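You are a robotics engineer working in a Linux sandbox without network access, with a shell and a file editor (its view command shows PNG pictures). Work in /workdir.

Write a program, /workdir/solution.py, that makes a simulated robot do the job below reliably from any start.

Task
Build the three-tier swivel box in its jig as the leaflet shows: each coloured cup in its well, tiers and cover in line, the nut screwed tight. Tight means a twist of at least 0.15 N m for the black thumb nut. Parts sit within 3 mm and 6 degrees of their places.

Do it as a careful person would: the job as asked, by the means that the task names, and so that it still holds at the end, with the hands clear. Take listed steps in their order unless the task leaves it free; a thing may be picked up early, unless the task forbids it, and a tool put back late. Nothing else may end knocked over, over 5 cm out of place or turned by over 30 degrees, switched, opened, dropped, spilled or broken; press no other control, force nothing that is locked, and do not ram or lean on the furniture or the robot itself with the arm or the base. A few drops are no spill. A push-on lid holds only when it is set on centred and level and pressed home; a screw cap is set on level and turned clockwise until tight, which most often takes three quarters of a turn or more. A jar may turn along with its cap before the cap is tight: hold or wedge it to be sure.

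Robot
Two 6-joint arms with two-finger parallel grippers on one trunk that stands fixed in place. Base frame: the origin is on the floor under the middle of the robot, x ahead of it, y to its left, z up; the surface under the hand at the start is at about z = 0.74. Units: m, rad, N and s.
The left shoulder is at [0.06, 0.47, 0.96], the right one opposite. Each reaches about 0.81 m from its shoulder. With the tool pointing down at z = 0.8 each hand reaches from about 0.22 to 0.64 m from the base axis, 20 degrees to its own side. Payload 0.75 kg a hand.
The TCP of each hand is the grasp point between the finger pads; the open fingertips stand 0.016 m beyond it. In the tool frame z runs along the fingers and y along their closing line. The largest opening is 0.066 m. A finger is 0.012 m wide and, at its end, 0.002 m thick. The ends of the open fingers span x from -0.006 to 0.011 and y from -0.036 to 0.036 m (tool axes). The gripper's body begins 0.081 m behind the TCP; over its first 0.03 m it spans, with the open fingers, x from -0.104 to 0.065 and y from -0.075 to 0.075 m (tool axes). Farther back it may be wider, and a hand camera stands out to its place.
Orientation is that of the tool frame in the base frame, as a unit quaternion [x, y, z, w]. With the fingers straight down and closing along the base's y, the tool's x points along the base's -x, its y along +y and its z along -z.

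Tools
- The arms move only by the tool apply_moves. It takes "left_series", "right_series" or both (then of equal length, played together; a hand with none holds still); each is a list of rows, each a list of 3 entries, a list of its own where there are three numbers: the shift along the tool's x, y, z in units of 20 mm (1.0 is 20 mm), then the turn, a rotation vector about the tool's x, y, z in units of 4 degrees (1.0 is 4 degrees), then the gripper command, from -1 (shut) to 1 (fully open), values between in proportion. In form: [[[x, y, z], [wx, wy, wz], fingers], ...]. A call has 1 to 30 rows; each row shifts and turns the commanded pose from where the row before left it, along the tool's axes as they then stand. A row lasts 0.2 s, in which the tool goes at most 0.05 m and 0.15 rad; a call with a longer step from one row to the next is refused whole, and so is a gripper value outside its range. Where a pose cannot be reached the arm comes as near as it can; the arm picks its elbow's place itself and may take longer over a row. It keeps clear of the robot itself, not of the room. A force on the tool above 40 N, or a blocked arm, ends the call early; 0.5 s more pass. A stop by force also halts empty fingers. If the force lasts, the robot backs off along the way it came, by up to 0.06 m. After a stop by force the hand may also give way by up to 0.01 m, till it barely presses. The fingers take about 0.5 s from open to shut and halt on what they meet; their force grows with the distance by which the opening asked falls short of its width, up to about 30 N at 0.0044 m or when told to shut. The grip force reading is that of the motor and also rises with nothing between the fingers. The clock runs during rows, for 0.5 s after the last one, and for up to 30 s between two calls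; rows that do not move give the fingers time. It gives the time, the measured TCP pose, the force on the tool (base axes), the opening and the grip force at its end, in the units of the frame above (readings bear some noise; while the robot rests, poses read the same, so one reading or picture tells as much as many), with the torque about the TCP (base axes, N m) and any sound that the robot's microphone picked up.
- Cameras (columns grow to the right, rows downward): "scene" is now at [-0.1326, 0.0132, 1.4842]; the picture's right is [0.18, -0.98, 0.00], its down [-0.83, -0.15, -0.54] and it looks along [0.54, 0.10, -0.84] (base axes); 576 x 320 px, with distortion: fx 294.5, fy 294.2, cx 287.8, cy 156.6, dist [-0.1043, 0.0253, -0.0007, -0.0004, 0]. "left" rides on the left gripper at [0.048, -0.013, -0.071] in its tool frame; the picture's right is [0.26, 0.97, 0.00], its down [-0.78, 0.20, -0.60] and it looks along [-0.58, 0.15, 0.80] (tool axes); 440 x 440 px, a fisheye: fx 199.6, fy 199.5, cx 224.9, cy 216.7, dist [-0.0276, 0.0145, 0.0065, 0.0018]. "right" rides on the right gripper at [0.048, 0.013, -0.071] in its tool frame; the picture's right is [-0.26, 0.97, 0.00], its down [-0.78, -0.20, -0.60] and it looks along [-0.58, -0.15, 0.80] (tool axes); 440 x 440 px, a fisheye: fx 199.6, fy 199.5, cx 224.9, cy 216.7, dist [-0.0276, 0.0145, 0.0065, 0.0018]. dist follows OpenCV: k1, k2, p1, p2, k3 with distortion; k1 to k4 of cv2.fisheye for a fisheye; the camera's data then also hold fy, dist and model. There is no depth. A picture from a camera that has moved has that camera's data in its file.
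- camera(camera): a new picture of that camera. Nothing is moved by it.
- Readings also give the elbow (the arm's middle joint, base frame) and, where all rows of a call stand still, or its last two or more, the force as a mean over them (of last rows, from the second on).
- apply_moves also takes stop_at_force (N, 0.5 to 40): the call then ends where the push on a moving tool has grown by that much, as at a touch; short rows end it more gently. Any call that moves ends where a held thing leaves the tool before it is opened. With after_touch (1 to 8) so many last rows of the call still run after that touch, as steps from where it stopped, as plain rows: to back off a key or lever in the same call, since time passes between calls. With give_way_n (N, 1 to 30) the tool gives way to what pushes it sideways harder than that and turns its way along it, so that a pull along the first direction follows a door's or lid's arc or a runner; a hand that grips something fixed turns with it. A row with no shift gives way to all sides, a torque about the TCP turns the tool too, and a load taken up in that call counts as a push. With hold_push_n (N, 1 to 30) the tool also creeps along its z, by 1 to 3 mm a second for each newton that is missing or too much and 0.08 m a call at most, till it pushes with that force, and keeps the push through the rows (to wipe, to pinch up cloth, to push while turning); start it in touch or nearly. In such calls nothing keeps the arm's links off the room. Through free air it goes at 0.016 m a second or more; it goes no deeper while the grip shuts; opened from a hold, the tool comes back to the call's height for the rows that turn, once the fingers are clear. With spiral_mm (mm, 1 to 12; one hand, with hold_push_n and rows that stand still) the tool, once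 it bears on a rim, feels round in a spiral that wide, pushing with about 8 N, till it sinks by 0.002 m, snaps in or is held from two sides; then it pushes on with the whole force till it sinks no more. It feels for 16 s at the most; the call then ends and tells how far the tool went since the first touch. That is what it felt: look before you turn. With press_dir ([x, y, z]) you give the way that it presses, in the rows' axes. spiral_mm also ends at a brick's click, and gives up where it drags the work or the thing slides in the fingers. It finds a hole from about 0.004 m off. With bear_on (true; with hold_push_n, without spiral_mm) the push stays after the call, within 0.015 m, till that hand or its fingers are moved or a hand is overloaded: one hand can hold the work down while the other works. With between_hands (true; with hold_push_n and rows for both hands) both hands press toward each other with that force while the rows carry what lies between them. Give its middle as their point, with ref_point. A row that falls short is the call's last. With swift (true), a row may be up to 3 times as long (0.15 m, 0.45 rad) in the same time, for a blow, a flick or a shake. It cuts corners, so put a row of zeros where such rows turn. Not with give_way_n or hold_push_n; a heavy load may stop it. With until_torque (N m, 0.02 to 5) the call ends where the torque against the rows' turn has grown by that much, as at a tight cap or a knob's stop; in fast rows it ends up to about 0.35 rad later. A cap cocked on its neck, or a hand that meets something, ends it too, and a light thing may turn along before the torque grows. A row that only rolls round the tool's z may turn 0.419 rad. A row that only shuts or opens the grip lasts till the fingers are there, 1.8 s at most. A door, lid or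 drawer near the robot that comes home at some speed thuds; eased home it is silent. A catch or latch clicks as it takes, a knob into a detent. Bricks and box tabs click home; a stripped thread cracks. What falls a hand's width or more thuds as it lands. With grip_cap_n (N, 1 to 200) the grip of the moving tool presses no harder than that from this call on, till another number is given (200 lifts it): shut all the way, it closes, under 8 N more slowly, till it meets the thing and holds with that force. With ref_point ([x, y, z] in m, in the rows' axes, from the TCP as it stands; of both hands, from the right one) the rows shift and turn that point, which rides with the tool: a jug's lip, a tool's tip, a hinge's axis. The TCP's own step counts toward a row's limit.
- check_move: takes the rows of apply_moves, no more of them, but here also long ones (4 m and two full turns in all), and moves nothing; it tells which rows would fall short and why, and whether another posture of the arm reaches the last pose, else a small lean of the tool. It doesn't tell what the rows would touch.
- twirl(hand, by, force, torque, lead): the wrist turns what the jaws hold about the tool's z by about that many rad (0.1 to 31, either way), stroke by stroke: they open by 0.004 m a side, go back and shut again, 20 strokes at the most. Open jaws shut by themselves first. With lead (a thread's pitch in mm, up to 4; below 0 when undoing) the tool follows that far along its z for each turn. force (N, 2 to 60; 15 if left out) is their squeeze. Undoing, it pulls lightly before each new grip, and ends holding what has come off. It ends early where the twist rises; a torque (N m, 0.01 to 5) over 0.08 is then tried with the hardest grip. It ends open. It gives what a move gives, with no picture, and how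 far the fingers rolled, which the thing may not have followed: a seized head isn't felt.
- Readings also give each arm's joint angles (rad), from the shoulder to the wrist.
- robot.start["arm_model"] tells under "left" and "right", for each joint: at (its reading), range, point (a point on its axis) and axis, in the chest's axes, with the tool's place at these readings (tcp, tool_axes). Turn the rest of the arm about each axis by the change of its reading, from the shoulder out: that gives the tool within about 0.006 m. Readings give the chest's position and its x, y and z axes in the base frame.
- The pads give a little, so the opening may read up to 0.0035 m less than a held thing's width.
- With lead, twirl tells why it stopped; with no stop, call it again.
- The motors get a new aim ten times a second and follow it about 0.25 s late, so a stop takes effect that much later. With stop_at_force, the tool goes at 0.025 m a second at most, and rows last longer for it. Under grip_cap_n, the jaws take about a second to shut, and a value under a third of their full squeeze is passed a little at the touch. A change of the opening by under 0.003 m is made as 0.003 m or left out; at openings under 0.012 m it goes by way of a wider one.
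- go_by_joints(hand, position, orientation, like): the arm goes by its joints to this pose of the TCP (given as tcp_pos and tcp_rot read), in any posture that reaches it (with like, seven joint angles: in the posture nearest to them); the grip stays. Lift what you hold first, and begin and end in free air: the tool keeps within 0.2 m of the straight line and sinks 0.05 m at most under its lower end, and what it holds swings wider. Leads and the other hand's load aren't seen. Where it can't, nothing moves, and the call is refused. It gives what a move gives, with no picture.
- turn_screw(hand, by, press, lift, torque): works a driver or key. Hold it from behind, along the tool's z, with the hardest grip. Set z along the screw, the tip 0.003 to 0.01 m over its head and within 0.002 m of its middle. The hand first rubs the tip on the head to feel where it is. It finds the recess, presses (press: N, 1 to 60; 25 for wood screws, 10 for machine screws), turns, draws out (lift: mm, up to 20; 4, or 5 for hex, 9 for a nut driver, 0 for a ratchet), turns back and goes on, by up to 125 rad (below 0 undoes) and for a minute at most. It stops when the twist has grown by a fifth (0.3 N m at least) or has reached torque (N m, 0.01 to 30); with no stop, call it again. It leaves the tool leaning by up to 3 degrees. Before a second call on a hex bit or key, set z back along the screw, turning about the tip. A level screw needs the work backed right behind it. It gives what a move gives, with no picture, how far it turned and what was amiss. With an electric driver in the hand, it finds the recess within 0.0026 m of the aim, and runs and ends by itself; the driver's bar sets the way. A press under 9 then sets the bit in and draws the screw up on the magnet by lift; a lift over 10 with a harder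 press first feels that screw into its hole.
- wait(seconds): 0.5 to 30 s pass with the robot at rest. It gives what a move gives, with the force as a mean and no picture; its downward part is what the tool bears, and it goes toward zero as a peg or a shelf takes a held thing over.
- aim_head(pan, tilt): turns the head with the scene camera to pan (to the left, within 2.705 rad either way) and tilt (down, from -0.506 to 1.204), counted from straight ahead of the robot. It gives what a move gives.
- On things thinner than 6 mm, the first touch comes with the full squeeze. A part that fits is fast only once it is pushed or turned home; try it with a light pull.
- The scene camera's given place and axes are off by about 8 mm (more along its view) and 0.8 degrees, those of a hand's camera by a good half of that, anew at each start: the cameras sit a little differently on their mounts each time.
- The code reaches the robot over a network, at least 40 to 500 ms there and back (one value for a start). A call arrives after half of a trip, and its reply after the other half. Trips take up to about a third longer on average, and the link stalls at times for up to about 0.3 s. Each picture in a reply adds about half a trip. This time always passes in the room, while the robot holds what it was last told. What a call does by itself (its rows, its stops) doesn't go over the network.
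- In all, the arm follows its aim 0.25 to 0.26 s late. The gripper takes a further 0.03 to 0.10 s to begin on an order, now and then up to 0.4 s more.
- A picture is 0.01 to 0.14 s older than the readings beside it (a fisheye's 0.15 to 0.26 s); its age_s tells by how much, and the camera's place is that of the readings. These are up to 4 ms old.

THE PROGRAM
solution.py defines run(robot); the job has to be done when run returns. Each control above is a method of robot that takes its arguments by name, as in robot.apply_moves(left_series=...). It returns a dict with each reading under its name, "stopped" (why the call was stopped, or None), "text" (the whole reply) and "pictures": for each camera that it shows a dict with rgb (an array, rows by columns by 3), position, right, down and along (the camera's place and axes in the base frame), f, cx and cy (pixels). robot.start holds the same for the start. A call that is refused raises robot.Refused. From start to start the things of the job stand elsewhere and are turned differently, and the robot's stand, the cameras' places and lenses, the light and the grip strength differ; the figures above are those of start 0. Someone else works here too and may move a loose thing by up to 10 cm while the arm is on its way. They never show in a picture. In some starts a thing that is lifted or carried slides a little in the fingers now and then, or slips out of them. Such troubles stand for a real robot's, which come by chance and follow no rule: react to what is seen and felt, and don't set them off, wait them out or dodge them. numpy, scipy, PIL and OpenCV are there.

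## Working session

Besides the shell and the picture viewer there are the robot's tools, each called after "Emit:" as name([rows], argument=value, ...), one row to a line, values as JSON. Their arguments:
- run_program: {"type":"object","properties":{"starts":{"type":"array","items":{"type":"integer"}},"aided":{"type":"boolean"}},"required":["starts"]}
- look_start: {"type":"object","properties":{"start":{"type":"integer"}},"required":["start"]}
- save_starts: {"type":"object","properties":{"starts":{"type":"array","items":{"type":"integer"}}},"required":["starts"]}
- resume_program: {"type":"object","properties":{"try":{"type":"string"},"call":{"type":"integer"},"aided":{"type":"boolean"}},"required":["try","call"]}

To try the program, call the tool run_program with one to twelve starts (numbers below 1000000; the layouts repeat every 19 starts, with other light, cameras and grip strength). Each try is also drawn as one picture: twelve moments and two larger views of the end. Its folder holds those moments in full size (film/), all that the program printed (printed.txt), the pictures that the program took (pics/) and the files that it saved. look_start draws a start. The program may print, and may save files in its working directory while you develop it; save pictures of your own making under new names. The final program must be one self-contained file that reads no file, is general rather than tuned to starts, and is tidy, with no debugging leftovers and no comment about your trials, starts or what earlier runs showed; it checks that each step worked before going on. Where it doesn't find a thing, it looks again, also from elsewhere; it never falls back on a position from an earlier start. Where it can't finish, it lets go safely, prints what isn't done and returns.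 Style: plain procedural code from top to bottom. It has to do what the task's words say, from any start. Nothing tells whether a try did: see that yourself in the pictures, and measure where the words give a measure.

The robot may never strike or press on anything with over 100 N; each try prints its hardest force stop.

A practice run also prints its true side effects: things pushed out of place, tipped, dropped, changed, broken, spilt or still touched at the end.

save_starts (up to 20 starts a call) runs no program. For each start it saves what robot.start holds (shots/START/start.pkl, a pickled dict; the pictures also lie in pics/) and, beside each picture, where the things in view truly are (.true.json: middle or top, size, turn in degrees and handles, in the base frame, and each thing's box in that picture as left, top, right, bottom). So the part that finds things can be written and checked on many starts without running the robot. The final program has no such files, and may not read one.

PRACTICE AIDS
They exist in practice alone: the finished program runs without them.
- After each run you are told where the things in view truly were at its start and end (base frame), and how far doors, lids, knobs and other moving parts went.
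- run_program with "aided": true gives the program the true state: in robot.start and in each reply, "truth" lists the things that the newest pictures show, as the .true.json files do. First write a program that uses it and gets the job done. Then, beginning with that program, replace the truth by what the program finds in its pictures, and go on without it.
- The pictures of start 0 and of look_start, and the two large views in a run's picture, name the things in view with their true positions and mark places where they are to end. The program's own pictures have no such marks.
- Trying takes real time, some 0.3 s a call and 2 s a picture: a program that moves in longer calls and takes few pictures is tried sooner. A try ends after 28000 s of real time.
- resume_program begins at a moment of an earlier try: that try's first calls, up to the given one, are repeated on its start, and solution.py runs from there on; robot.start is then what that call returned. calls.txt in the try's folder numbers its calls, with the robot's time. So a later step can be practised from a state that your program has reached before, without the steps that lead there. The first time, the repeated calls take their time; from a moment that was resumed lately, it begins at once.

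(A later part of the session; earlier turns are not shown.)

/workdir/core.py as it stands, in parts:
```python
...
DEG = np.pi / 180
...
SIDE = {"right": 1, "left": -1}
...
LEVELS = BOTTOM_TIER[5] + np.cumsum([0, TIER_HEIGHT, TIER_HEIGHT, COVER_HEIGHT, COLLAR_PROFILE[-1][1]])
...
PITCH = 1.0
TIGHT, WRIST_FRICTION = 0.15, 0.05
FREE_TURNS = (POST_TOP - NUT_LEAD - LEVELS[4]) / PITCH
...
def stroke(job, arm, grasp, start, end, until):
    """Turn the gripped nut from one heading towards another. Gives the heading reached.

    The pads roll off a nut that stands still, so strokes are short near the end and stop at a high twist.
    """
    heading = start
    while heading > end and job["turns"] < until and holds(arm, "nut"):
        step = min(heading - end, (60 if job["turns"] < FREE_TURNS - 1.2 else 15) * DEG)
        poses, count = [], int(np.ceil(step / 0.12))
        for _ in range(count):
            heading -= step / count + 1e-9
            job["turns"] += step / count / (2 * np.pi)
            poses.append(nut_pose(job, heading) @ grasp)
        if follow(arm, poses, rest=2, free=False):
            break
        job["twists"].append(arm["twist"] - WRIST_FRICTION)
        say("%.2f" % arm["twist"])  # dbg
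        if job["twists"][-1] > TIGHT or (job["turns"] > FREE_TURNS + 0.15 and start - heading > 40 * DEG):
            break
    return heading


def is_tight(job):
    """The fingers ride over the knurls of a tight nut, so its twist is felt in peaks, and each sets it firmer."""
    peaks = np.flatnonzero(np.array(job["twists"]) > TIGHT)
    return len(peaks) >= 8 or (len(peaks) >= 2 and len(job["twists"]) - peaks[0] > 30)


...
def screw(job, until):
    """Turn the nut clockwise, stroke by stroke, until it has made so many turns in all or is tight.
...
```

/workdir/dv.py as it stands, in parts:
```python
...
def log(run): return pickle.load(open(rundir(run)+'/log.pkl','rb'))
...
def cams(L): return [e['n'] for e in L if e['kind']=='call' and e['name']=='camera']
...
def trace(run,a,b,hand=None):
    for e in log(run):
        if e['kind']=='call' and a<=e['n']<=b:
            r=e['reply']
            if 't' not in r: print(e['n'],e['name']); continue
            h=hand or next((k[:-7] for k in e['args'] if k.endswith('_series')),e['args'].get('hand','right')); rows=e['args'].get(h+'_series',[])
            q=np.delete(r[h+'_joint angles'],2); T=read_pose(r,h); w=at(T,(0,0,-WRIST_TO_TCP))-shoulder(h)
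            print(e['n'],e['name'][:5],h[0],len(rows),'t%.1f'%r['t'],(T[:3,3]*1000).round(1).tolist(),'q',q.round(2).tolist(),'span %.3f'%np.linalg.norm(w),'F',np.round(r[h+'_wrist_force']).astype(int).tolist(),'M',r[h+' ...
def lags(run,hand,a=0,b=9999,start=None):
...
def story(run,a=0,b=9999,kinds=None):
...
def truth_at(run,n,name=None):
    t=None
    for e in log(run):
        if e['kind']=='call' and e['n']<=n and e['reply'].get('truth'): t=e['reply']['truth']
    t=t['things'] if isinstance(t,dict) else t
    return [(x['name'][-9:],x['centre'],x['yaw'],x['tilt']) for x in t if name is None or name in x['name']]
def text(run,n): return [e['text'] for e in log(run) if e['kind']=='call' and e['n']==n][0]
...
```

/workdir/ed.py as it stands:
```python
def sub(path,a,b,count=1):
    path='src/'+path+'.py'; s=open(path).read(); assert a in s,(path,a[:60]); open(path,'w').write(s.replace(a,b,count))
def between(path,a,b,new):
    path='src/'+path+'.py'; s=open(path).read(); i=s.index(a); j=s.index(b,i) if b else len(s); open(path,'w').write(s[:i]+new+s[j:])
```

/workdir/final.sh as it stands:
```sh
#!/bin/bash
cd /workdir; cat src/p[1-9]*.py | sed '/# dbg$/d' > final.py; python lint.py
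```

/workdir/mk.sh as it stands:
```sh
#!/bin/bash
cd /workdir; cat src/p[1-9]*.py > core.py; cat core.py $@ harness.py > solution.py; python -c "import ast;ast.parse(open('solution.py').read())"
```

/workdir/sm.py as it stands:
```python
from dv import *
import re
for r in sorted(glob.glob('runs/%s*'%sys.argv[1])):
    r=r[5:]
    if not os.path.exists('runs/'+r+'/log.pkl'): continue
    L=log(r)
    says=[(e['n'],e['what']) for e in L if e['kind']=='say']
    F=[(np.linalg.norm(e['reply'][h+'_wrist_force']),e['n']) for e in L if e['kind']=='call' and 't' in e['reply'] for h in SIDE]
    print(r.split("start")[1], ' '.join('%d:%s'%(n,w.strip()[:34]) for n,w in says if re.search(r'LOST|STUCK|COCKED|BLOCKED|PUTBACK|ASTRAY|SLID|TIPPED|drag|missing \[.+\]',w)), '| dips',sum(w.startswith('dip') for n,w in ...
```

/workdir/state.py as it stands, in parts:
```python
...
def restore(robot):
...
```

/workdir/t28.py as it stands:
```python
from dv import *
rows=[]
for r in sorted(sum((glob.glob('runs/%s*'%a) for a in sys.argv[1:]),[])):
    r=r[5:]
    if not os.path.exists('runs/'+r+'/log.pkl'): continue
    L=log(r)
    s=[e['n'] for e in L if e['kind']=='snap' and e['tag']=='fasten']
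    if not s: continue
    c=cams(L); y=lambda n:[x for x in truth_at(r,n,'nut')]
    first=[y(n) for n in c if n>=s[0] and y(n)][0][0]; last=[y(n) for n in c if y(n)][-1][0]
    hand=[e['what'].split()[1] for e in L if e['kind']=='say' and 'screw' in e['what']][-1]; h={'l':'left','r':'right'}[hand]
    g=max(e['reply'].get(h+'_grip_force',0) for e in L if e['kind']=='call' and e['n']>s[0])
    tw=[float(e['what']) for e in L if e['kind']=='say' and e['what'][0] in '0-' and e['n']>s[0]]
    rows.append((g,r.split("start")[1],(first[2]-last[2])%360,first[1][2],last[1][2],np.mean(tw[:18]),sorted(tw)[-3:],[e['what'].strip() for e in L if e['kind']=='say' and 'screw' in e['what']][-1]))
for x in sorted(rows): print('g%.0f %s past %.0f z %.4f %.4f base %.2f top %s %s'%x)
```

Emit:
run_program(starts=[1026,1027,1028,1031,1029,1030,1032,1033,1034], aided=true)

```text
start 1026: the program ran to its end; ended at 1023 s after 564 calls; force stops 0; side effects: none; picture: runs/037_start1026/film.png
truly, at the start (base frame, m): pale tier middle [0.544, 0.073, 0.751], turned 164.0 degrees; dark tier middle [0.498, -0.336, 0.751], turned -18.0 degrees; swivel cover middle [0.369, -0.339, 0.746], turned -113.0 degrees; little lacquered cup middle [0.593, -0.182, 0.748], turned -72.0 degrees; little lacquered cup middle [0.421, 0.304, 0.748], turned -126.0 degrees; little lacquered cup middle [0.414, -0.17, 0.748], turned -60.0 degrees; little lacquered cup middle [0.492, -0.238, 0.748], turned -30.0 degrees; little lacquered cup middle [0.373, 0.192, 0.748], turned 122.0 degrees; little lacquered cup middle [0.356, -0.072, 0.748], turned 14.0 degrees; brass collar middle [0.408, -0.094, 0.744], turned -38.0 degrees; black thumb nut middle [0.312, -0.178, 0.752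], turned 66.0 degrees; bottom tier middle [0.5, -0.07, 0.793], turned -90.0 degrees
truly, at the end (base frame, m): pale tier middle [0.5, -0.07, 0.778], turned -91.0 degrees; dark tier middle [0.5, -0.07, 0.801], turned -90.0 degrees; swivel cover middle [0.5, -0.07, 0.819], turned -90.0 degrees; brass collar middle [0.5, -0.12, 0.829], turned -23.0 degrees; black thumb nut middle [0.5, -0.12, 0.845], turned 10.0 degrees; grooved post middle [0.55, -0.562, 0.797], turned -90.0 degrees; stepped roof middle [0.4, -0.69, 0.769], turned -90.0 degrees
truly, parts that move: door lever turns from 0 (shut) to 40 (open) degrees: -0 at the start, -0 to -0 on the way, -0 at the end
The box is built and the nut is tight.
calls 564 t 1022.9 cpu 60 MB 298

start 1027: the program ran to its end; ended at 876 s after 513 calls; force stops 0; side effects: none; picture: runs/037_start1027/film.png
truly, at the start (base frame, m): pale tier middle [0.555, 0.292, 0.751], turned -112.0 degrees; dark tier middle [0.505, -0.261, 0.751], turned -76.0 degrees; swivel cover middle [0.344, -0.334, 0.746], turned -8.0 degrees; little lacquered cup middle [0.356, -0.002, 0.748], turned -107.0 degrees; little lacquered cup middle [0.308, 0.286, 0.748], turned -23.0 degrees; little lacquered cup middle [0.254, -0.109, 0.748], turned -98.0 degrees; little lacquered cup middle [0.259, -0.046, 0.748], turned 6.0 degrees; little lacquered cup middle [0.539, 0.114, 0.748], turned -115.0 degrees; little lacquered cup middle [0.354, 0.086, 0.748], turned -98.0 degrees; brass collar middle [0.468, -0.147, 0.744], turned -6.0 degrees; black thumb nut middle [0.341, -0.149, 0.752], turned 163.0 degrees; bottom tier middle [0.45, -0.02, 0.793], turned -90.0 degrees; leaflet middle [0.69, -0.004, 0.873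], turned -90.0 degrees
truly, at the end (base frame, m): pale tier middle [0.45, -0.02, 0.778], turned -91.0 degrees; dark tier middle [0.45, -0.02, 0.801], turned -90.0 degrees; swivel cover middle [0.45, -0.02, 0.819], turned -90.0 degrees; little lacquered cup middle [0.45, 0.017, 0.802], turned -129.0 degrees; little lacquered cup middle [0.45, -0.029, 0.802], turned -101.0 degrees; black thumb nut middle [0.449, -0.07, 0.845], turned 122.0 degrees; grooved post middle [0.5, -0.512, 0.797], turned -90.0 degrees; stepped roof middle [0.35, -0.64, 0.769], turned -90.0 degrees; grooved post middle [0.5, -0.578, 0.797], turned 0.0 degrees; grooved post middle [0.5, -0.642, 0.797], turned -90.0 degrees; post holder middle [0.5, -0.61, 0.75], turned -90.0 degrees
truly, parts that move: door lever turns from 0 (shut) to 40 (open) degrees: -0 at the start, -0 to -0 on the way, -0 at the end
The box is built and the nut is tight.
calls 513 t 875.7 cpu 61 MB 297

start 1028: the program ran to its end; ended at 1052 s after 627 calls; force stops 0; side effects: none; picture: runs/037_start1028/film.png
truly, at the start (base frame, m): pale tier middle [0.567, 0.3, 0.751], turned 76.0 degrees; dark tier middle [0.582, -0.133, 0.751], turned -82.0 degrees; swivel cover middle [0.441, -0.267, 0.746], turned -92.0 degrees; little lacquered cup middle [0.405, 0.392, 0.748], turned 171.0 degrees; little lacquered cup middle [0.454, 0.334, 0.748], turned 153.0 degrees; little lacquered cup middle [0.329, 0.113, 0.748], turned -80.0 degrees; little lacquered cup middle [0.403, -0.07, 0.748], turned -57.0 degrees; little lacquered cup middle [0.422, 0.07, 0.748], turned -92.0 degrees; little lacquered cup middle [0.565, 0.168, 0.748], turned -112.0 degrees; brass collar middle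 [0.375, -0.003, 0.744], turned -82.0 degrees; black thumb nut middle [0.31, -0.317, 0.752], turned -160.0 degrees; bottom tier middle [0.5, 0.03, 0.793], turned -90.0 degrees
truly, at the end (base frame, m): pale tier middle [0.5, 0.031, 0.778], turned -91.0 degrees; dark tier middle [0.5, 0.031, 0.801], turned -91.0 degrees; swivel cover middle [0.5, 0.03, 0.819], turned -91.0 degrees; brass collar middle [0.499, -0.019, 0.829], turned -106.0 degrees; black thumb nut middle [0.499, -0.02, 0.845], turned 105.0 degrees; stepped roof middle [0.4, -0.59, 0.769], turned -90.0 degrees; grooved post middle [0.55, -0.462, 0.797], turned -90.0 degrees; grooved post middle [0.55, -0.528, 0.797], turned 0.0 degrees; grooved post middle [0.55, -0.592, 0.797], turned -90.0 degrees; post holder middle [0.55, -0.56, 0.75], turned -90.0 degrees; grooved post middle [0.55, -0.657, 0.797], turned 180.0 degrees
The box is built and the nut is tight.
calls 627 t 1051.4 cpu 61 MB 297

start 1031: the program ran to its end; ended at 921 s after 586 calls; force stops 0; side effects: none; picture: runs/037_start1031/film.png
truly, at the start (base frame, m): pale tier middle [0.578, 0.077, 0.751], turned -135.0 degrees; dark tier middle [0.681, -0.395, 0.751], turned -139.0 degrees; swivel cover middle [0.59, -0.273, 0.746], turned -9.0 degrees; little lacquered cup middle [0.622, 0.206, 0.748], turned 92.0 degrees; little lacquered cup middle [0.461, 0.089, 0.748], turned -151.0 degrees; little lacquered cup middle [0.471, -0.196, 0.748], turned 170.0 degrees; little lacquered cup middle [0.338, 0.174, 0.748], turned 15.0 degrees; little lacquered cup middle [0.35, -0.001, 0.748], turned 22.0 degrees; little lacquered cup middle [0.463, -0.121, 0.748], turned -53.0 degrees; brass collar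 middle [0.342, -0.178, 0.744], turned -167.0 degrees; black thumb nut middle [0.447, -0.306, 0.752], turned -179.0 degrees; bottom tier middle [0.55, -0.12, 0.793], turned -90.0 degrees
truly, at the end (base frame, m): pale tier middle [0.55, -0.12, 0.778], turned -91.0 degrees; dark tier middle [0.55, -0.12, 0.801], turned -91.0 degrees; swivel cover middle [0.55, -0.12, 0.819], turned -91.0 degrees; little lacquered cup middle [0.551, -0.084, 0.756], turned 39.0 degrees; little lacquered cup middle [0.549, -0.13, 0.756], turned 117.0 degrees; little lacquered cup middle [0.55, -0.084, 0.779], turned 157.0 degrees; little lacquered cup middle [0.551, -0.084, 0.802], turned 0.0 degrees; little lacquered cup middle [0.549, -0.129, 0.802], turned -31.0 degrees; black thumb nut middle [0.549, -0.17, 0.845], turned 144.0 degrees
truly, parts that move: door lever turns from 0 (shut) to 40 (open) degrees: -0 at the start, -0 to -0 on the way, -0 at the end
!! 253 stopped in row 22 (right hand): the held thing left the tool; the comm []
The box is built and the nut is tight.
calls 586 t 920.7 cpu 63 MB 298

start 1029: the program ran to its end; ended at 992 s after 566 calls; force stops 0; side effects: none; picture: runs/037_start1029/film.png
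truly, at the start (base frame, m): pale tier middle [0.426, 0.249, 0.751], turned -21.0 degrees; dark tier middle [0.537, -0.331, 0.751], turned 8.0 degrees; swivel cover middle [0.392, -0.318, 0.746], turned 44.0 degrees; little lacquered cup middle [0.396, 0.092, 0.748], turned -22.0 degrees; little lacquered cup middle [0.262, 0.144, 0.748], turned 31.0 degrees; little lacquered cup middle [0.541, 0.036, 0.748], turned 23.0 degrees; little lacquered cup middle [0.275, -0.083, 0.748], turned -30.0 degrees; little lacquered cup middle [0.287, 0.207, 0.748], turned 85.0 degrees; little lacquered cup middle [0.502, 0.16, 0.748], turned -6.0 degrees; brass collar middle [0.543, -0.067, 0.744], turned 136.0 degrees; black thumb nut middle [0.362, -0.172, 0.752], turned 104.0 degrees; bottom tier middle [0.45, -0.07, 0.793], turned -90.0 degrees; leaflet middle [0.688, -0.065, 0.873], turned -91.0 degrees
truly, at the end (base frame, m): pale tier middle [0.45, -0.071, 0.778], turned -91.0 degrees; dark tier middle [0.45, -0.071, 0.801], turned -91.0 degrees; swivel cover middle [0.45, -0.071, 0.819], turned -91.0 degrees; brass collar middle [0.449, -0.12, 0.829], turned 94.0 degrees; black thumb nut middle [0.45, -0.12, 0.845], turned 66.0 degrees; grooved post middle [0.5, -0.562, 0.797], turned -90.0 degrees; grooved post middle [0.5, -0.628, 0.797], turned 0.0 degrees; stepped roof middle [0.35, -0.69, 0.769], turned -90.0 degrees
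truly, parts that move: door lever turns from 0 (shut) to 40 (open) degrees: -0 at the start, -0 to -0 on the way, -0 at the end
The box is built and the nut is tight.
calls 566 t 991.7 cpu 57 MB 298

start 1030: the program ran to its end; ended at 1226 s after 748 calls; force stops 0; side effects: none; picture: runs/037_start1030/film.png
truly, at the start (base frame, m): pale tier middle [0.518, 0.229, 0.751], turned -88.0 degrees; dark tier middle [0.632, -0.188, 0.751], turned -110.0 degrees; swivel cover middle [0.528, -0.234, 0.746], turned 100.0 degrees; little lacquered cup middle [0.461, -0.008, 0.748], turned 9.0 degrees; little lacquered cup middle [0.357, 0.113, 0.748], turned 172.0 degrees; little lacquered cup middle [0.722, 0.327, 0.748], turned 132.0 degrees; little lacquered cup middle [0.42, 0.24, 0.748], turned -52.0 degrees; little lacquered cup middle [0.436, 0.067, 0.748], turned -145.0 degrees; little lacquered cup middle [0.402, 0.185, 0.748], turned 93.0 degrees; black thumb nut middle [0.411, -0.173, 0.752], turned 179.0 degrees; bottom tier middle [0.55, 0.03, 0.793], turned -90.0 degrees
truly, at the end (base frame, m): pale tier middle [0.55, 0.031, 0.778], turned -91.0 degrees; dark tier middle [0.55, 0.03, 0.801], turned -91.0 degrees; swivel cover middle [0.55, 0.03, 0.819], turned -90.0 degrees; brass collar middle [0.549, -0.019, 0.829], turned 63.0 degrees; black thumb nut middle [0.55, -0.02, 0.845], turned 77.0 degrees; stepped roof middle [0.45, -0.59, 0.769], turned -90.0 degrees; grooved post middle [0.6, -0.462, 0.797], turned -90.0 degrees; grooved post middle [0.6, -0.528, 0.797], turned 0.0 degrees
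truly, parts that move: door lever turns from 0 (shut) to 40 (open) degrees: -0 at the start, -0 to -0 on the way, -0 at the end
The box is built and the nut is tight.
calls 748 t 1225.5 cpu 66 MB 297

start 1032: the program ran to its end; ended at 1132 s after 622 calls; force stops 0; side effects: none; picture: runs/037_start1032/film.png
truly, at the start (base frame, m): pale tier middle [0.494, 0.166, 0.751], turned -102.0 degrees; dark tier middle [0.42, -0.226, 0.751], turned -101.0 degrees; swivel cover middle [0.313, -0.102, 0.746], turned 77.0 degrees; little lacquered cup middle [0.397, 0.165, 0.748], turned 149.0 degrees; little lacquered cup middle [0.477, 0.277, 0.748], turned -168.0 degrees; little lacquered cup middle [0.574, 0.126, 0.748], turned -83.0 degrees; little lacquered cup middle [0.407, -0.079, 0.748], turned -175.0 degrees; little lacquered cup middle [0.306, 0.195, 0.748], turned 151.0 degrees; little lacquered cup middle [0.557, 0.282, 0.748], turned -91.0 degrees; black thumb nut middle [0.374, 0.063, 0.752], turned -20.0 degrees; bottom tier middle [0.5, -0.02, 0.793], turned -90.0 degrees; leaflet middle [0.719, 0.058, 0.873], turned -91.0 degrees
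truly, at the end (base frame, m): pale tier middle [0.5, -0.02, 0.778], turned -91.0 degrees; dark tier middle [0.5, -0.02, 0.801], turned -91.0 degrees; swivel cover middle [0.5, -0.02, 0.819], turned -91.0 degrees; little lacquered cup middle [0.501, 0.016, 0.802], turned -133.0 degrees; little lacquered cup middle [0.5, -0.03, 0.802], turned -96.0 degrees; brass collar middle [0.499, -0.07, 0.829], turned 90.0 degrees; black thumb nut middle [0.5, -0.07, 0.845], turned -73.0 degrees; grooved post middle [0.55, -0.512, 0.797], turned -90.0 degrees; stepped roof middle [0.4, -0.64, 0.769], turned -90.0 degrees; grooved post middle [0.55, -0.577, 0.797], turned 0.0 degrees
truly, parts that move: door lever turns from 0 (shut) to 40 (open) degrees: -0 at the start, -0 to -0 on the way, -0 at the end
The box is built and the nut is tight.
calls 622 t 1131.5 cpu 56 MB 297

start 1033: the program ran to its end; ended at 974 s after 543 calls; force stops 0; side effects: none; picture: runs/037_start1033/film.png
truly, at the start (base frame, m): pale tier middle [0.532, 0.227, 0.751], turned -171.0 degrees; dark tier middle [0.437, -0.237, 0.751], turned 84.0 degrees; swivel cover middle [0.252, -0.276, 0.746], turned -153.0 degrees; little lacquered cup middle [0.28, 0.345, 0.748], turned 71.0 degrees; little lacquered cup middle [0.257, 0.15, 0.748], turned -167.0 degrees; little lacquered cup middle [0.48, -0.042, 0.748], turned -101.0 degrees; little lacquered cup middle [0.413, -0.138, 0.748], turned 95.0 degrees; little lacquered cup middle [0.31, -0.104, 0.748], turned 101.0 degrees; little lacquered cup middle [0.285, 0.059, 0.748], turned 53.0 degrees; brass collar middle [0.264, -0.054, 0.744], turned 168.0 degrees; black thumb nut middle [0.28, -0.161, 0.752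], turned 118.0 degrees; bottom tier middle [0.4, -0.02, 0.793], turned -90.0 degrees; leaflet middle [0.632, -0.082, 0.873], turned -92.0 degrees
truly, at the end (base frame, m): pale tier middle [0.4, -0.02, 0.778], turned -91.0 degrees; dark tier middle [0.4, -0.02, 0.801], turned -91.0 degrees; swivel cover middle [0.4, -0.02, 0.819], turned -91.0 degrees; little lacquered cup middle [0.401, 0.016, 0.779], turned -69.0 degrees; little lacquered cup middle [0.4, -0.03, 0.779], turned 91.0 degrees; little lacquered cup middle [0.4, 0.017, 0.802], turned 104.0 degrees; little lacquered cup middle [0.4, -0.029, 0.802], turned 43.0 degrees; brass collar middle [0.399, -0.07, 0.829], turned 172.0 degrees; black thumb nut middle [0.399, -0.07, 0.845], turned 78.0 degrees; grooved post middle [0.45, -0.512, 0.797], turned -90.0 degrees; grooved post middle [0.45, -0.578, 0.797], turned 0.0 degrees; stepped roof middle [0.3, -0.64, 0.769], turned -90.0 degrees; grooved post middle [0.45, -0.642, 0.797], turned -90.0 degrees; post holder middle [0.45, -0.61, 0.75], turned -90.0 degrees; grooved post middle [0.45, -0.707, 0.797], turned 180.0 degrees
The box is built and the nut is tight.
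calls 543 t 973.8 cpu 61 MB 296

start 1034: the program ran to its end; ended at 1263 s after 625 calls; force stops 0; side effects: none; picture: runs/037_start1034/film.png
truly, at the start (base frame, m): pale tier middle [0.564, 0.27, 0.751], turned -32.0 degrees; dark tier middle [0.573, -0.174, 0.751], turned 108.0 degrees; swivel cover middle [0.396, -0.34, 0.746], turned 64.0 degrees; little lacquered cup middle [0.389, 0.155, 0.748], turned 15.0 degrees; little lacquered cup middle [0.388, -0.057, 0.748], turned 6.0 degrees; little lacquered cup middle [0.441, -0.177, 0.748], turned -91.0 degrees; little lacquered cup middle [0.418, 0.084, 0.748], turned -173.0 degrees; little lacquered cup middle [0.408, 0.232, 0.748], turned -87.0 degrees; little lacquered cup middle [0.519, 0.129, 0.748], turned 106.0 degrees; black thumb nut middle [0.356, -0.159, 0.752], turned -3.0 degrees; bottom tier middle [0.5, -0.02, 0.793], turned -90.0 degrees; leaflet middle [0.743, -0.017, 0.873], turned -90.0 degrees; grooved post middle [0.55, -0.512, 0.797], turned -90.0 degrees
truly, at the end (base frame, m): pale tier middle [0.5, -0.02, 0.778], turned -91.0 degrees; dark tier middle [0.5, -0.02, 0.801], turned -91.0 degrees; swivel cover middle [0.5, -0.02, 0.819], turned -90.0 degrees; brass collar middle [0.5, -0.07, 0.829], turned -107.0 degrees; black thumb nut middle [0.499, -0.07, 0.845], turned -69.0 degrees; stepped roof middle [0.4, -0.64, 0.769], turned -90.0 degrees; grooved post middle [0.55, -0.512, 0.797], turned -90.0 degrees; grooved post middle [0.55, -0.578, 0.797], turned 0.0 degrees; grooved post middle [0.55, -0.642, 0.797], turned -90.0 degrees
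truly, parts that move: door lever turns from 0 (shut) to 40 (open) degrees: -0 at the start, -0 to -0 on the way, -0 at the end
The box is built and the nut is tight.
calls 625 t 1262.8 cpu 67 MB 298
```

```bash
cd /workdir; python sm.py 037; python t28.py 037; cat > t34.py <<'E'
from dv import *
# truth tilt of anything left on the table or jig that is not upright and not in hand
for d in sorted(sum((glob.glob('runs/%s*'%a) for a in sys.argv[1:]),[])):
    r=d[5:]
    if not os.path.exists(d+'/log.pkl'): continue
    L=log(r); out=[]
    for e in L:
        if e['kind']=='call' and e['reply'].get('stopped'): out.append('stop%d %s'%(e['n'],str(e['reply']['stopped'])[:60]))
        if e['kind']=='call' and e['reply'].get('truth'):
            for x in e['reply']['truth']:
                if x['tilt']>30 and x['name']!='leaflet' and any(k in x['name'] for k in('pale','dark','cover','cup','collar','nut')): out.append('%d %s tilt%d z%.3f'%(e['n'],x['name'][-6:],x['tilt'],x['centre'][2]))
    if out: print(r,out[:6],len(out))
E
python t34.py 022 027 028 033 035 036 037
```

```text
1026 83:LOST | dips 6 legs 13 F33@480
1027 63:LOST | dips 6 legs 12 F34@320
1028  | dips 9 legs 11 F33@328
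1029  | dips 5 legs 13 F28@306
1030 327:BLOCKED 327:LOST | dips 9 legs 15 F32@640
1031 253:LOST 260:LOST | dips 7 legs 14 F37@491
1032  | dips 8 legs 12 F32@547
1033  | dips 8 legs 12 F32@99
1034 81:drag left [0.1,-0.8,-0.6] [-15.6,8 | dips 7 legs 14 F34@551
g22 1029 past 32 z 0.8510 0.8450 base 0.05 top [0.24, 0.26, 0.26] screw r t0 240
g23 1027 past 41 z 0.8510 0.8450 base 0.06 top [0.33, 0.33, 0.36] screw r t0 240
g24 1032 past 37 z 0.8510 0.8450 base 0.01 top [0.27, 0.28, 0.28] screw r t18 135
g28 1031 past 45 z 0.8510 0.8450 base 0.02 top [0.33, 0.34, 0.35] screw r t6 180
g29 1034 past 44 z 0.8510 0.8450 base 0.01 top [0.27, 0.28, 0.28] screw r t18 140
g31 1028 past 54 z 0.8510 0.8450 base -0.00 top [0.29, 0.32, 0.32] screw r t30 105
g32 1030 past 62 z 0.8510 0.8450 base -0.09 top [0.26, 0.27, 0.32] screw r t36 80
g34 1033 past 37 z 0.8510 0.8450 base 0.07 top [0.29, 0.31, 0.32] screw r t0 240
g34 1026 past 44 z 0.8510 0.8450 base 0.05 top [0.29, 0.29, 0.32] screw r t6 190Traceback (most recent call last):
  File "/workdir/t34.py", line 11, in <module>
    if x['tilt']>30 and x['name']!='leaflet' and any(k in x['name'] for k in('pale','dark','cover','cup','collar','nut')): out.append('%d %s tilt%d z%.3f'%(e['n'],x['name'][-6:],x['tilt'],x['centre'][2]))
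       ~^^^^^^^^
KeyError: 'tilt'
```

```bash
cd /workdir; sed -i "s/x\['tilt'\]>30/x.get('tilt',0)>30/" t34.py; python t34.py 022 027 028 033 035 036 037; cat > t35.py <<'E'
from dv import *
for r in sys.argv[1:]:
    L=log(r); s=[e['n'] for e in L if e['kind']=='snap' and e['tag']=='fasten'][0]; s2=[e['n'] for e in L if e['kind']=='snap' and e['tag']=='tighten'][0]
    y0=[t for t in (truth_at(r,n,'nut') for n in cams(L) if n>=s) if t][0][0][2]; o=''
    for e in L:
        if e.get('n',0)<=s2: continue
        if e['kind']=='call' and e['name']=='camera':
            t=[x for x in e['reply']['truth'] if 'nut' in x['name']]
            if t: o+=' [%d]'%((y0-t[0]['yaw']+180)%360-180)
        if e['kind']=='say' and e['what'][0] in '0-': o+=' '+e['what'].replace('0.','.')
    print(r[-4:],o[o.rfind('[-'):])
E
python t35.py 037_start1029 037_start1033 035_start1010 035_start1014 035_start1013 037_start1032 035_start1001 037_start1030
```

```text
022_start249 ['stop205 stopped in row 9 (right hand): the held thing left the tool;', 'stop660 stopped in row 5 (right hand): the force on the tool passed '] 2
022_start251 ['284  cover tilt176 z0.748', '285  cover tilt180 z0.746', '286  cover tilt180 z0.746', '287  cover tilt180 z0.746', '288  cover tilt180 z0.746', '289  cover tilt180 z0.746'] 242
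022_start255 ['stop120 stopped in row 2 (left hand): the force on the tool passed i', 'stop121 stopped in row 2 (left hand): the force on the tool passed i', 'stop122 stopped in row 2 (left hand): the force on the tool passed i', 'stop124 stopped in row 1 (left hand): the force on the tool passed i', 'stop140 stopped in row 2 (left hand): the force on the tool passed i', 'stop157 stopped in row 2 (left hand): the force on the tool passed i'] 7
022_start259 ['stop199 stopped in row 5 (right hand): the held thing left the tool;', 'stop651 stopped in row 3 (right hand): the force on the tool passed ', 'stop714 stopped in row 6 (right hand): the force on the tool passed ', 'stop725 stopped in row 6 (right hand): the force on the tool passed '] 4
027_start271 ['stop193 stopped in row 5 (right hand): the held thing left the tool;'] 1
027_start272 ['stop267 stopped in row 5 (right hand): the held thing left the tool;'] 1
028_start277 ['stop25 stopped in row 14 (left hand): the force on the tool passed '] 1
033_start1003 ['stop515 stopped in row 5 (right hand): the force on the tool passed ', 'stop526 stopped in row 5 (right hand): the force on the tool passed '] 2
033_start1012 ['stop519 stopped in row 5 (right hand): the held thing left the tool;'] 1
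035_start1014 ['stop56 stopped in row 3 (left hand): the held thing left the tool; ', 'stop72 stopped in row 3 (left hand): the held thing left the tool; '] 2
036_start1016 ['60 ed cup tilt34 z0.762', '61 ed cup tilt34 z0.762', '62 ed cup tilt34 z0.762', '63 ed cup tilt34 z0.762', '64 ed cup tilt34 z0.762', '65 ed cup tilt34 z0.762'] 7
037_start1031 ['stop253 stopped in row 22 (right hand): the held thing left the tool'] 1
1029 [-171] .03 .02 .01 .07 .11 .02 .08 .00 .03 .02 .11 .12 .19 .21 [23] .23 [26] .24 [26] .20 [27] .22 [27] .20 [27] .26 [28] .17 .17 .16 .08 .15 .26 [32] [32]
1033 [-167] .05 .03 -.02 .01 .06 .06 .07 .10 .05 .13 .08 .24 [11] .21 [22] .25 [34] .29 [35] .31 [35] .32 [36] .22 [36] .20 [37] [37]
1010 [-168] .08 -.00 .04 .02 .02 .09 .07 .06 .11 .02 .14 .09 .14 .15 .17 .18 [27] .21 [28] .17 .10 .28 [32] .14 .13 .21 [32] .06 .16 .31 [34] .07 .14 .21 [35] .10 .16 .17 [35] .06 .24 [36] .06 .20 [36] .13 .16 .22 [37] [37]
1014 [-168] .08 .14 .03 .09 .09 .02 .04 .08 .10 .14 .11 .15 .11 .17 .21 [30] .28 [30] .21 [31] .26 [32] .23 [32] .28 [32] .18 .12 .21 [34] [34] .19 .13 .15 .21 [35] [35]
1013 [-28] .03 .05 .10 .29 [31] .25 [33] .27 [34] .24 [34] .26 [35] .25 [35] .21 [36] .25 [36] [36]
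1032 [-24] .08 .10 .16 .20 [34] .24 [35] .27 [35] .21 [36] .28 [36] .22 [36] .21 [37] .28 [37] [37]
1001 [-166] .04 .02 .01 .07 .03 .15 .11 .13 .10 .09 .12 .20 [13] .18 .27 [30] .30 [34] .28 [34] .28 [35] .30 [35] .26 [36] .27 [36] [36]
1030 [-2] .01 -.04 .08 .16 .25 [53] .24 [54] .26 [54] .18 .07 .09 .19 .13 .24 [56] .18 .02 .12 .22 [58] .20 [58] .18 .12 .16 [59] .15 .06 .16 [60] .07 .08 .32 [60] .14 .05 .27 [62] [62]
```

```bash
cd /workdir; cat resume.py | cut -c1-220; python - <<'E'
from ed import *
sub('p9c_nut','TIGHT, WRIST_FRICTION = 0.15, 0.05','TIGHT, FIRM, WRIST_FRICTION = 0.15, 0.21, 0.05')
sub('p9c_nut','''    heading = start
    while heading > end and''','''    heading, peak = start, 0
    while heading > end and''')
sub('p9c_nut','''        job["twists"].append(arm["twist"] - WRIST_FRICTION)
''','''        peak = max(peak, arm["twist"] - WRIST_FRICTION)
''')
sub('p9c_nut','''        if job["twists"][-1] > TIGHT or (job["turns"] > FREE_TURNS + 0.15 and start - heading > 40 * DEG):
            break
''','''        if peak > FIRM or (job["turns"] > FREE_TURNS + 0.15 and start - heading > 40 * DEG):
            break
    job["twists"].append(peak)
''')
sub('p9c_nut','len(job["twists"]) - peaks[0] > 30)','len(job["twists"]) - peaks[0] > 11)')
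sub('p9c_nut','''    """The fingers ride over the knurls of a tight nut, so its twist is felt in peaks, and each sets it firmer."""''','''    """The fingers ride over the knurls of a tight nut, so not every stroke feels its twist; each sets it firmer."""''')
E
cat > x4.py <<'E'


def run(robot):
    job = restore(robot)
    job["twists"] = []
    print(screw(job, FREE_TURNS + 4) - LEVELS[4], is_tight(job), np.round(job["twists"], 2), job["turns"])
E
cat > t36.py <<'E'
from dv import *
r0,r=sys.argv[1:3]; L=log(r0); s=[e['n'] for e in L if e['kind']=='snap' and e['tag']=='fasten'][0]
y0=[t for t in (truth_at(r0,n,'nut') for n in cams(L) if n>=s) if t][0][0][2]; o=''; F=0
for e in log(r):
    if e['kind']=='call' and e['name']=='camera':
        t=[x for x in e['reply']['truth'] if 'nut' in x['name']]
        if t: o+=' [%d]'%((y0-t[0]['yaw']+180)%360-180)
    if e['kind']=='call' and 't' in e['reply']: F=max(F,*[np.linalg.norm(e['reply'][h+'_wrist_force']) for h in SIDE])
    if e['kind']=='say' and e['what'][0] in '0-': o+=' '+e['what'].replace('0.','.')
print(o[o.rfind('[-'):],'F%.0f'%F)
E
python resume.py 037_start1029 tighten; ./mk.sh state.py x4.py; grep "^RESUME_AT" state.py
```

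```text
import sys,zlib,base64
from dv import *
run,tag=sys.argv[1:3]; k=int(sys.argv[3]) if len(sys.argv)>3 else -1
e=[e for e in log(run) if e['kind']=='snap' and e['tag']==tag][k]
open('state.py','w').write(f'''

RESUME_AT = {e['n']}
def restore(robot):
    import zlib, base64, pickle
    job = pickle.loads(zlib.decompress(base64.b64decode({base64.b64encode(zlib.compress(e['data']))!r})))
    job["robot"] = robot
    for arm in job["arms"].values():
        arm["robot"] = robot
        if arm["held"]:
            name = min((n for n, p in job["parts"].items() if p["kind"] == arm["held"]["kind"] and "in hand" in p), key=lambda n: np.abs(job["parts"][n]["in hand"] - arm["held"]["in hand"]).sum())
            arm["held"] = job["parts"][name]
    return job
''')
print('resume at',e['n'])
resume at 470
RESUME_AT = 470
```

Emit:
resume_program(try="037_start1029", call=470, aided=true)

```text
start 1029: the program ran to its end; ended at 1051 s after 132 calls; force stops 0; side effects: none; picture: runs/038_start1029/film.png
truly, at the start (base frame, m): pale tier middle [0.426, 0.249, 0.751], turned -21.0 degrees; dark tier middle [0.537, -0.331, 0.751], turned 8.0 degrees; swivel cover middle [0.392, -0.318, 0.746], turned 44.0 degrees; little lacquered cup middle [0.396, 0.092, 0.748], turned -22.0 degrees; little lacquered cup middle [0.262, 0.144, 0.748], turned 31.0 degrees; little lacquered cup middle [0.541, 0.036, 0.748], turned 23.0 degrees; little lacquered cup middle [0.275, -0.083, 0.748], turned -30.0 degrees; little lacquered cup middle [0.287, 0.207, 0.748], turned 85.0 degrees; little lacquered cup middle [0.502, 0.16, 0.748], turned -6.0 degrees; brass collar middle [0.543, -0.067, 0.744], turned 136.0 degrees; black thumb nut middle [0.362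, -0.172, 0.752], turned 104.0 degrees; bottom tier middle [0.45, -0.07, 0.793], turned -90.0 degrees; leaflet middle [0.688, -0.065, 0.873], turned -91.0 degrees
truly, at the end (base frame, m): pale tier middle [0.45, -0.071, 0.778], turned -91.0 degrees; dark tier middle [0.45, -0.071, 0.801], turned -91.0 degrees; swivel cover middle [0.45, -0.071, 0.819], turned -90.0 degrees; brass collar middle [0.449, -0.12, 0.829], turned 94.0 degrees; black thumb nut middle [0.45, -0.12, 0.845], turned 58.0 degrees; bottom tier middle [0.45, -0.07, 0.793], turned -91.0 degrees; leaflet middle [0.688, -0.065, 0.873], turned -91.0 degrees
truly, parts that move: door lever turns from 0 (shut) to 40 (open) degrees: -0 at the start, -0 to -0 on the way, -0 at the end
-0.6369352180079488 True [0.14 0.2  0.2  0.19 0.14 0.19 0.18 0.11 0.16 0.2  0.18] 7.791666625127292
calls 602 t 1051.0 cpu 5 MB 137
```

```bash
cd /workdir; python t36.py 037_start1029 038; python resume.py 035_start1003 tighten; ./mk.sh state.py x4.py; python -c "
from dv import *
r='028_start277'
trace(r,23,27); print(text(r,25)[:400])
r='037_start1030'; story(r,300,345); trace(r,322,329)"
```

```text
[-171] .01 .02 -.02 .09 .08 .05 .11 .02 .01 .11 .06 .19 .14 .18 .16 .17 [30] .14 .07 .18 .12 .16 .21 .08 .15 .25 .11 .12 [33] .11 .18 .25 [34] .10 .15 .24 [35] .07 .17 .19 [36] .10 .19 .24 [37] .12 .23 .23 [37] .10 .16 .16 [38] .08 .21 .15 [39] .17 .25 .14 [39] .20 .23 .13 [40] F26
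resume at 460
23 apply l 24 t53.5 [437.0, 51.0, 983.8] q [0.84, 0.74, 0.68, 0.0, 1.62, -0.02] span 0.588 F [15, -17, 9] M [0.4, 0.23, 0.04] w 0.0659 
24 camera
25 apply l 14 t57.4 [442.7, 20.0, 910.3] q [0.87, 0.93, 0.58, -0.01, 1.55, -1.24] span 0.594 F [14, -16, 6] M [0.45, 0.19, -0.02] w 0.0659 STOP
26 camera
27 apply l 15 t61.4 [418.2, 78.9, 882.9] q [0.82, 0.39, 1.78, 0.07, 0.37, -0.13] span 0.426 F [2, -4, 7] M [0.41, 0.27, -0.08] w 0.0659 
t: 57.4
left_tcp_pos: [0.4427, 0.02, 0.9103]
left_tcp_rot: [0.868, 0.495, 0.013, 0.037]
left_wrist_force: [13.5, -16.5, 5.7]
left_mean force: [20.93, -23.87, 2.26]
left_ft_torque: [0.45, 0.19, -0.02]
left_gripper_width: 0.0659
left_grip_force: 0.1
left_joint angles: [0.871, 0.929, 0.0, 0.583, -0.014, 1.553, -1.236]
left_elbow: [0.2379, 0.2589, 1.092]
right_tcp_pos: [0.2565, -0.4229, 1.0464]
right_
 L@307[0.8,-0.3,2.6] dip3.3/[-1.0,-0.2,-3.4] dip8.6/[-0.2,-0.8,-8.9] D[0.2,-0.4,11.4] D[0.2,-0.8,0.8] D[0.2,-0.5,0.1] seat0.86[-0.1,-0.1,0.4],4.0
318 collar l STAGE t42 c4.9: p0.87/1.8,-0.0 p0.83/0.2,0.2 BLOCKED LOST
332 collar l STAGE t42 c4.9: p0.88/0.9,0.1 p0.84/0.6,0.2 p0.81/0.1,0.2 G[1.1,-0.1,-0.6]
322 apply l 30 t547.1 [636.0, 117.6, 790.7] q [0.44, 1.03, 0.95, 0.65, 0.64, -1.04] span 0.563 F [-18, 9, 6] M [0.0, 0.45, -0.16] w 0.0327 
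323 apply l 1 t548.0 [636.4, 117.5, 790.6] q [0.44, 1.04, 0.95, 0.65, 0.64, -1.04] span 0.564 F [-19, 10, 6] M [-0.08, 0.29, -0.09] w 0.0327 
324 camera
325 apply l 4 t549.8 [640.2, 119.9, 771.3] q [0.44, 1.08, 0.94, 0.7, 0.61, -1.1] span 0.565 F [-16, 6, 7] M [0.14, 0.33, -0.24] w 0.0327 
326 camera
327 apply l 5 t551.9 [645.7, 116.0, 765.5] q [0.44, 1.11, 0.91, 0.71, 0.58, -1.12] span 0.568 F [-6, 4, 6] M [0.12, 0.27, -0.26] w 0.0327 
328 apply l 1 t552.8 [645.6, 115.9, 765.3] q [0.44, 1.11, 0.91, 0.71, 0.58, -1.12] span 0.568 F [-5, 3, 6] M [0.12, 0.29, -0.24] w 0.0327 
329 apply l 3 t554.1 [642.5, 115.7, 799.9] q [0.44, 1.03, 0.93, 0.66, 0.64, -1.05] span 0.565 F [15, -6, -9] M [-0.12, -0.31, 0.21] w 0.0327 
```

Emit:
resume_program(try="035_start1003", call=460, aided=true)

```text
start 1003: the program ran to its end; ended at 869 s after 70 calls; force stops 0; side effects: none; picture: runs/039_start1003/film.png
truly, at the start (base frame, m): pale tier middle [0.465, 0.194, 0.751], turned -66.0 degrees; dark tier middle [0.485, -0.317, 0.751], turned -97.0 degrees; swivel cover middle [0.375, -0.118, 0.746], turned -88.0 degrees; little lacquered cup middle [0.36, 0.078, 0.748], turned -66.0 degrees; little lacquered cup middle [0.541, 0.079, 0.748], turned 14.0 degrees; little lacquered cup middle [0.265, 0.007, 0.748], turned 21.0 degrees; little lacquered cup middle [0.404, 0.318, 0.748], turned -67.0 degrees; little lacquered cup middle [0.359, 0.215, 0.748], turned 106.0 degrees; little lacquered cup middle [0.33, 0.353, 0.748], turned -56.0 degrees; brass collar middle [0.531, -0.12, 0.744], turned 49.0 degrees; black thumb nut middle [0.303, -0.239, 0.752], turned 89.0 degrees; bottom tier middle [0.45, -0.02, 0.793], turned -90.0 degrees; leaflet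 middle [0.677, -0.061, 0.873], turned -89.0 degrees
truly, at the end (base frame, m): pale tier middle [0.45, -0.02, 0.778], turned -91.0 degrees; dark tier middle [0.45, -0.02, 0.801], turned -91.0 degrees; swivel cover middle [0.45, -0.02, 0.819], turned -91.0 degrees; little lacquered cup middle [0.45, 0.017, 0.756], turned -76.0 degrees; little lacquered cup middle [0.451, 0.017, 0.779], turned -26.0 degrees; little lacquered cup middle [0.45, -0.028, 0.779], turned -50.0 degrees; little lacquered cup middle [0.451, 0.018, 0.802], turned 86.0 degrees; little lacquered cup middle [0.451, -0.029, 0.802], turned -31.0 degrees; brass collar middle [0.449, -0.07, 0.829], turned 76.0 degrees; black thumb nut middle [0.449, -0.07, 0.845], turned 95.0 degrees; bottom tier middle [0.45, -0.02, 0.793], turned -91.0 degrees; leaflet middle [0.677, -0.061, 0.873], turned -89.0 degrees
0.1740050305617018 True [0.3  0.3  0.34 0.33 0.32 0.25 0.28 0.27] 6.416666632289226
calls 530 t 868.8 cpu 4 MB 135
```

```bash
cd /workdir; python t36.py 035_start1003 039; python -c "
from dv import *
r='022_start251'
story(r,255,330); trace(r,274,286)
for n in cams(log(r)):
    if 268<n<290: print(n,truth_at(r,n,'cover'))"
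```

```text
[-166] .09 -.01 .03 .04 .07 .06 .03 .04 .07 .10 .13 .14 .23 .35 [37] .35 [45] .39 [46] .38 [46] .37 [47] .30 [47] .33 [48] .32 [48] F35

258 cover r  t48 c5.4: p0.87/1.3,-0.6 p0.87/0.4,-0.3 p0.87/0.2,-0.2 G[0.0,-0.1,-0.2] SLID[-0.9,-0.2,18.4][0.8,21.1,-0.1] L@279[-66.7,18.4,-43.9] dip37.3/None seat0.30[-0.1,-0.3,-1.7],-17.1 LOST
290 cover r  t48 c5.6: p0.83/0.1,0.2 p0.83/2.7,-1.8 p0.00/0.0,0.0 G[-1.1,-115.6,8.6] LOST
307 cover r  t48 c5.5: p0.89/2.1,-0.3 p0.09/0.8,-0.0 LOST
274 apply r 5 t544.9 [466.5, -3.6, 817.8] q [0.86, 0.72, 1.56, -0.85, 0.04, 0.9] span 0.470 F [4, 3, -7] M [0.34, -0.13, 0.3] w 0.0493 
275 apply r 2 t546.1 [468.8, -5.9, 817.9] q [0.86, 0.72, 1.56, -0.89, 0.05, 0.89] span 0.470 F [0, 2, 0] M [0.23, 0.0, 0.12] w 0.0493 
276 apply r 2 t547.3 [470.7, -6.4, 818.7] q [0.86, 0.72, 1.56, -0.94, 0.04, 0.94] span 0.470 F [0, 6, -1] M [-0.29, -0.07, -0.26] w 0.0493 
277 apply r 2 t548.4 [470.1, -6.2, 818.3] q [0.86, 0.72, 1.56, -1.02, 0.03, 1.03] span 0.470 F [-1, 5, -1] M [-0.29, -0.03, -0.2] w 0.0493 
278 apply r 2 t549.6 [469.7, -6.2, 817.9] q [0.86, 0.72, 1.56, -1.08, 0.03, 1.09] span 0.469 F [-1, 5, -2] M [-0.07, -0.08, -0.01] w 0.0493 
279 apply r 2 t550.6 [469.5, -6.2, 817.9] q [0.86, 0.72, 1.57, -1.13, 0.02, 1.14] span 0.469 F [-1, 5, 0] M [-0.24, -0.11, -0.19] w 0.0493 
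280 apply r 30 t552.0 [468.9, -6.1, 817.3] q [0.86, 0.72, 1.57, -1.15, 0.02, 1.17] span 0.469 F [-2, 1, 2] M [0.1, -0.09, 0.19] w 0.0493 
281 apply r 30 t558.9 [496.3, -34.8, 831.8] q [0.7, 0.72, 1.4, -2.52, -0.44, 2.23] span 0.499 F [-15, -10, 3] M [0.01, -0.34, -0.16] w 0.0493 
282 apply r 14 t562.5 [493.9, -48.6, 826.9] q [0.66, 0.76, 1.31, -2.56, -0.67, 2.17] span 0.514 F [11, 11, 4] M [0.31, -0.49, -0.29] w 0.0493 
283 camera
284 apply r 1 t564.6 [492.0, -53.5, 823.7] q [0.65, 0.76, 1.32, -2.57, -0.68, 2.16] span 0.513 F [-2, 0, 3] M [0.03, -0.35, -0.16] w 0.066 
285 apply r 8 t567.0 [465.1, -83.9, 852.9] q [0.72, 0.5, 1.77, -2.35, -0.18, 2.21] span 0.427 F [11, 9, -9] M [0.12, -0.31, -0.23] w 0.066 
286 camera
270 [('vel cover', [0.507, 0.05, 0.836], -133.0, 2)]
273 [('vel cover', [0.508, 0.034, 0.818], -132.0, 20)]
283 [('vel cover', [0.52, 0.005, 0.827], -106.0, 14)]
286 [('vel cover', [0.452, 0.017, 0.746], -103.0, 180)]
```

```bash
cd /workdir; ./mk.sh; ./final.sh | head -4; rm -rf runs/019* runs/020*
```

```text
unused set()
let_go shadow  unused  undefined {'trouble'}
run shadow  unused  undefined {'trouble'}
long [] lines 1949
```

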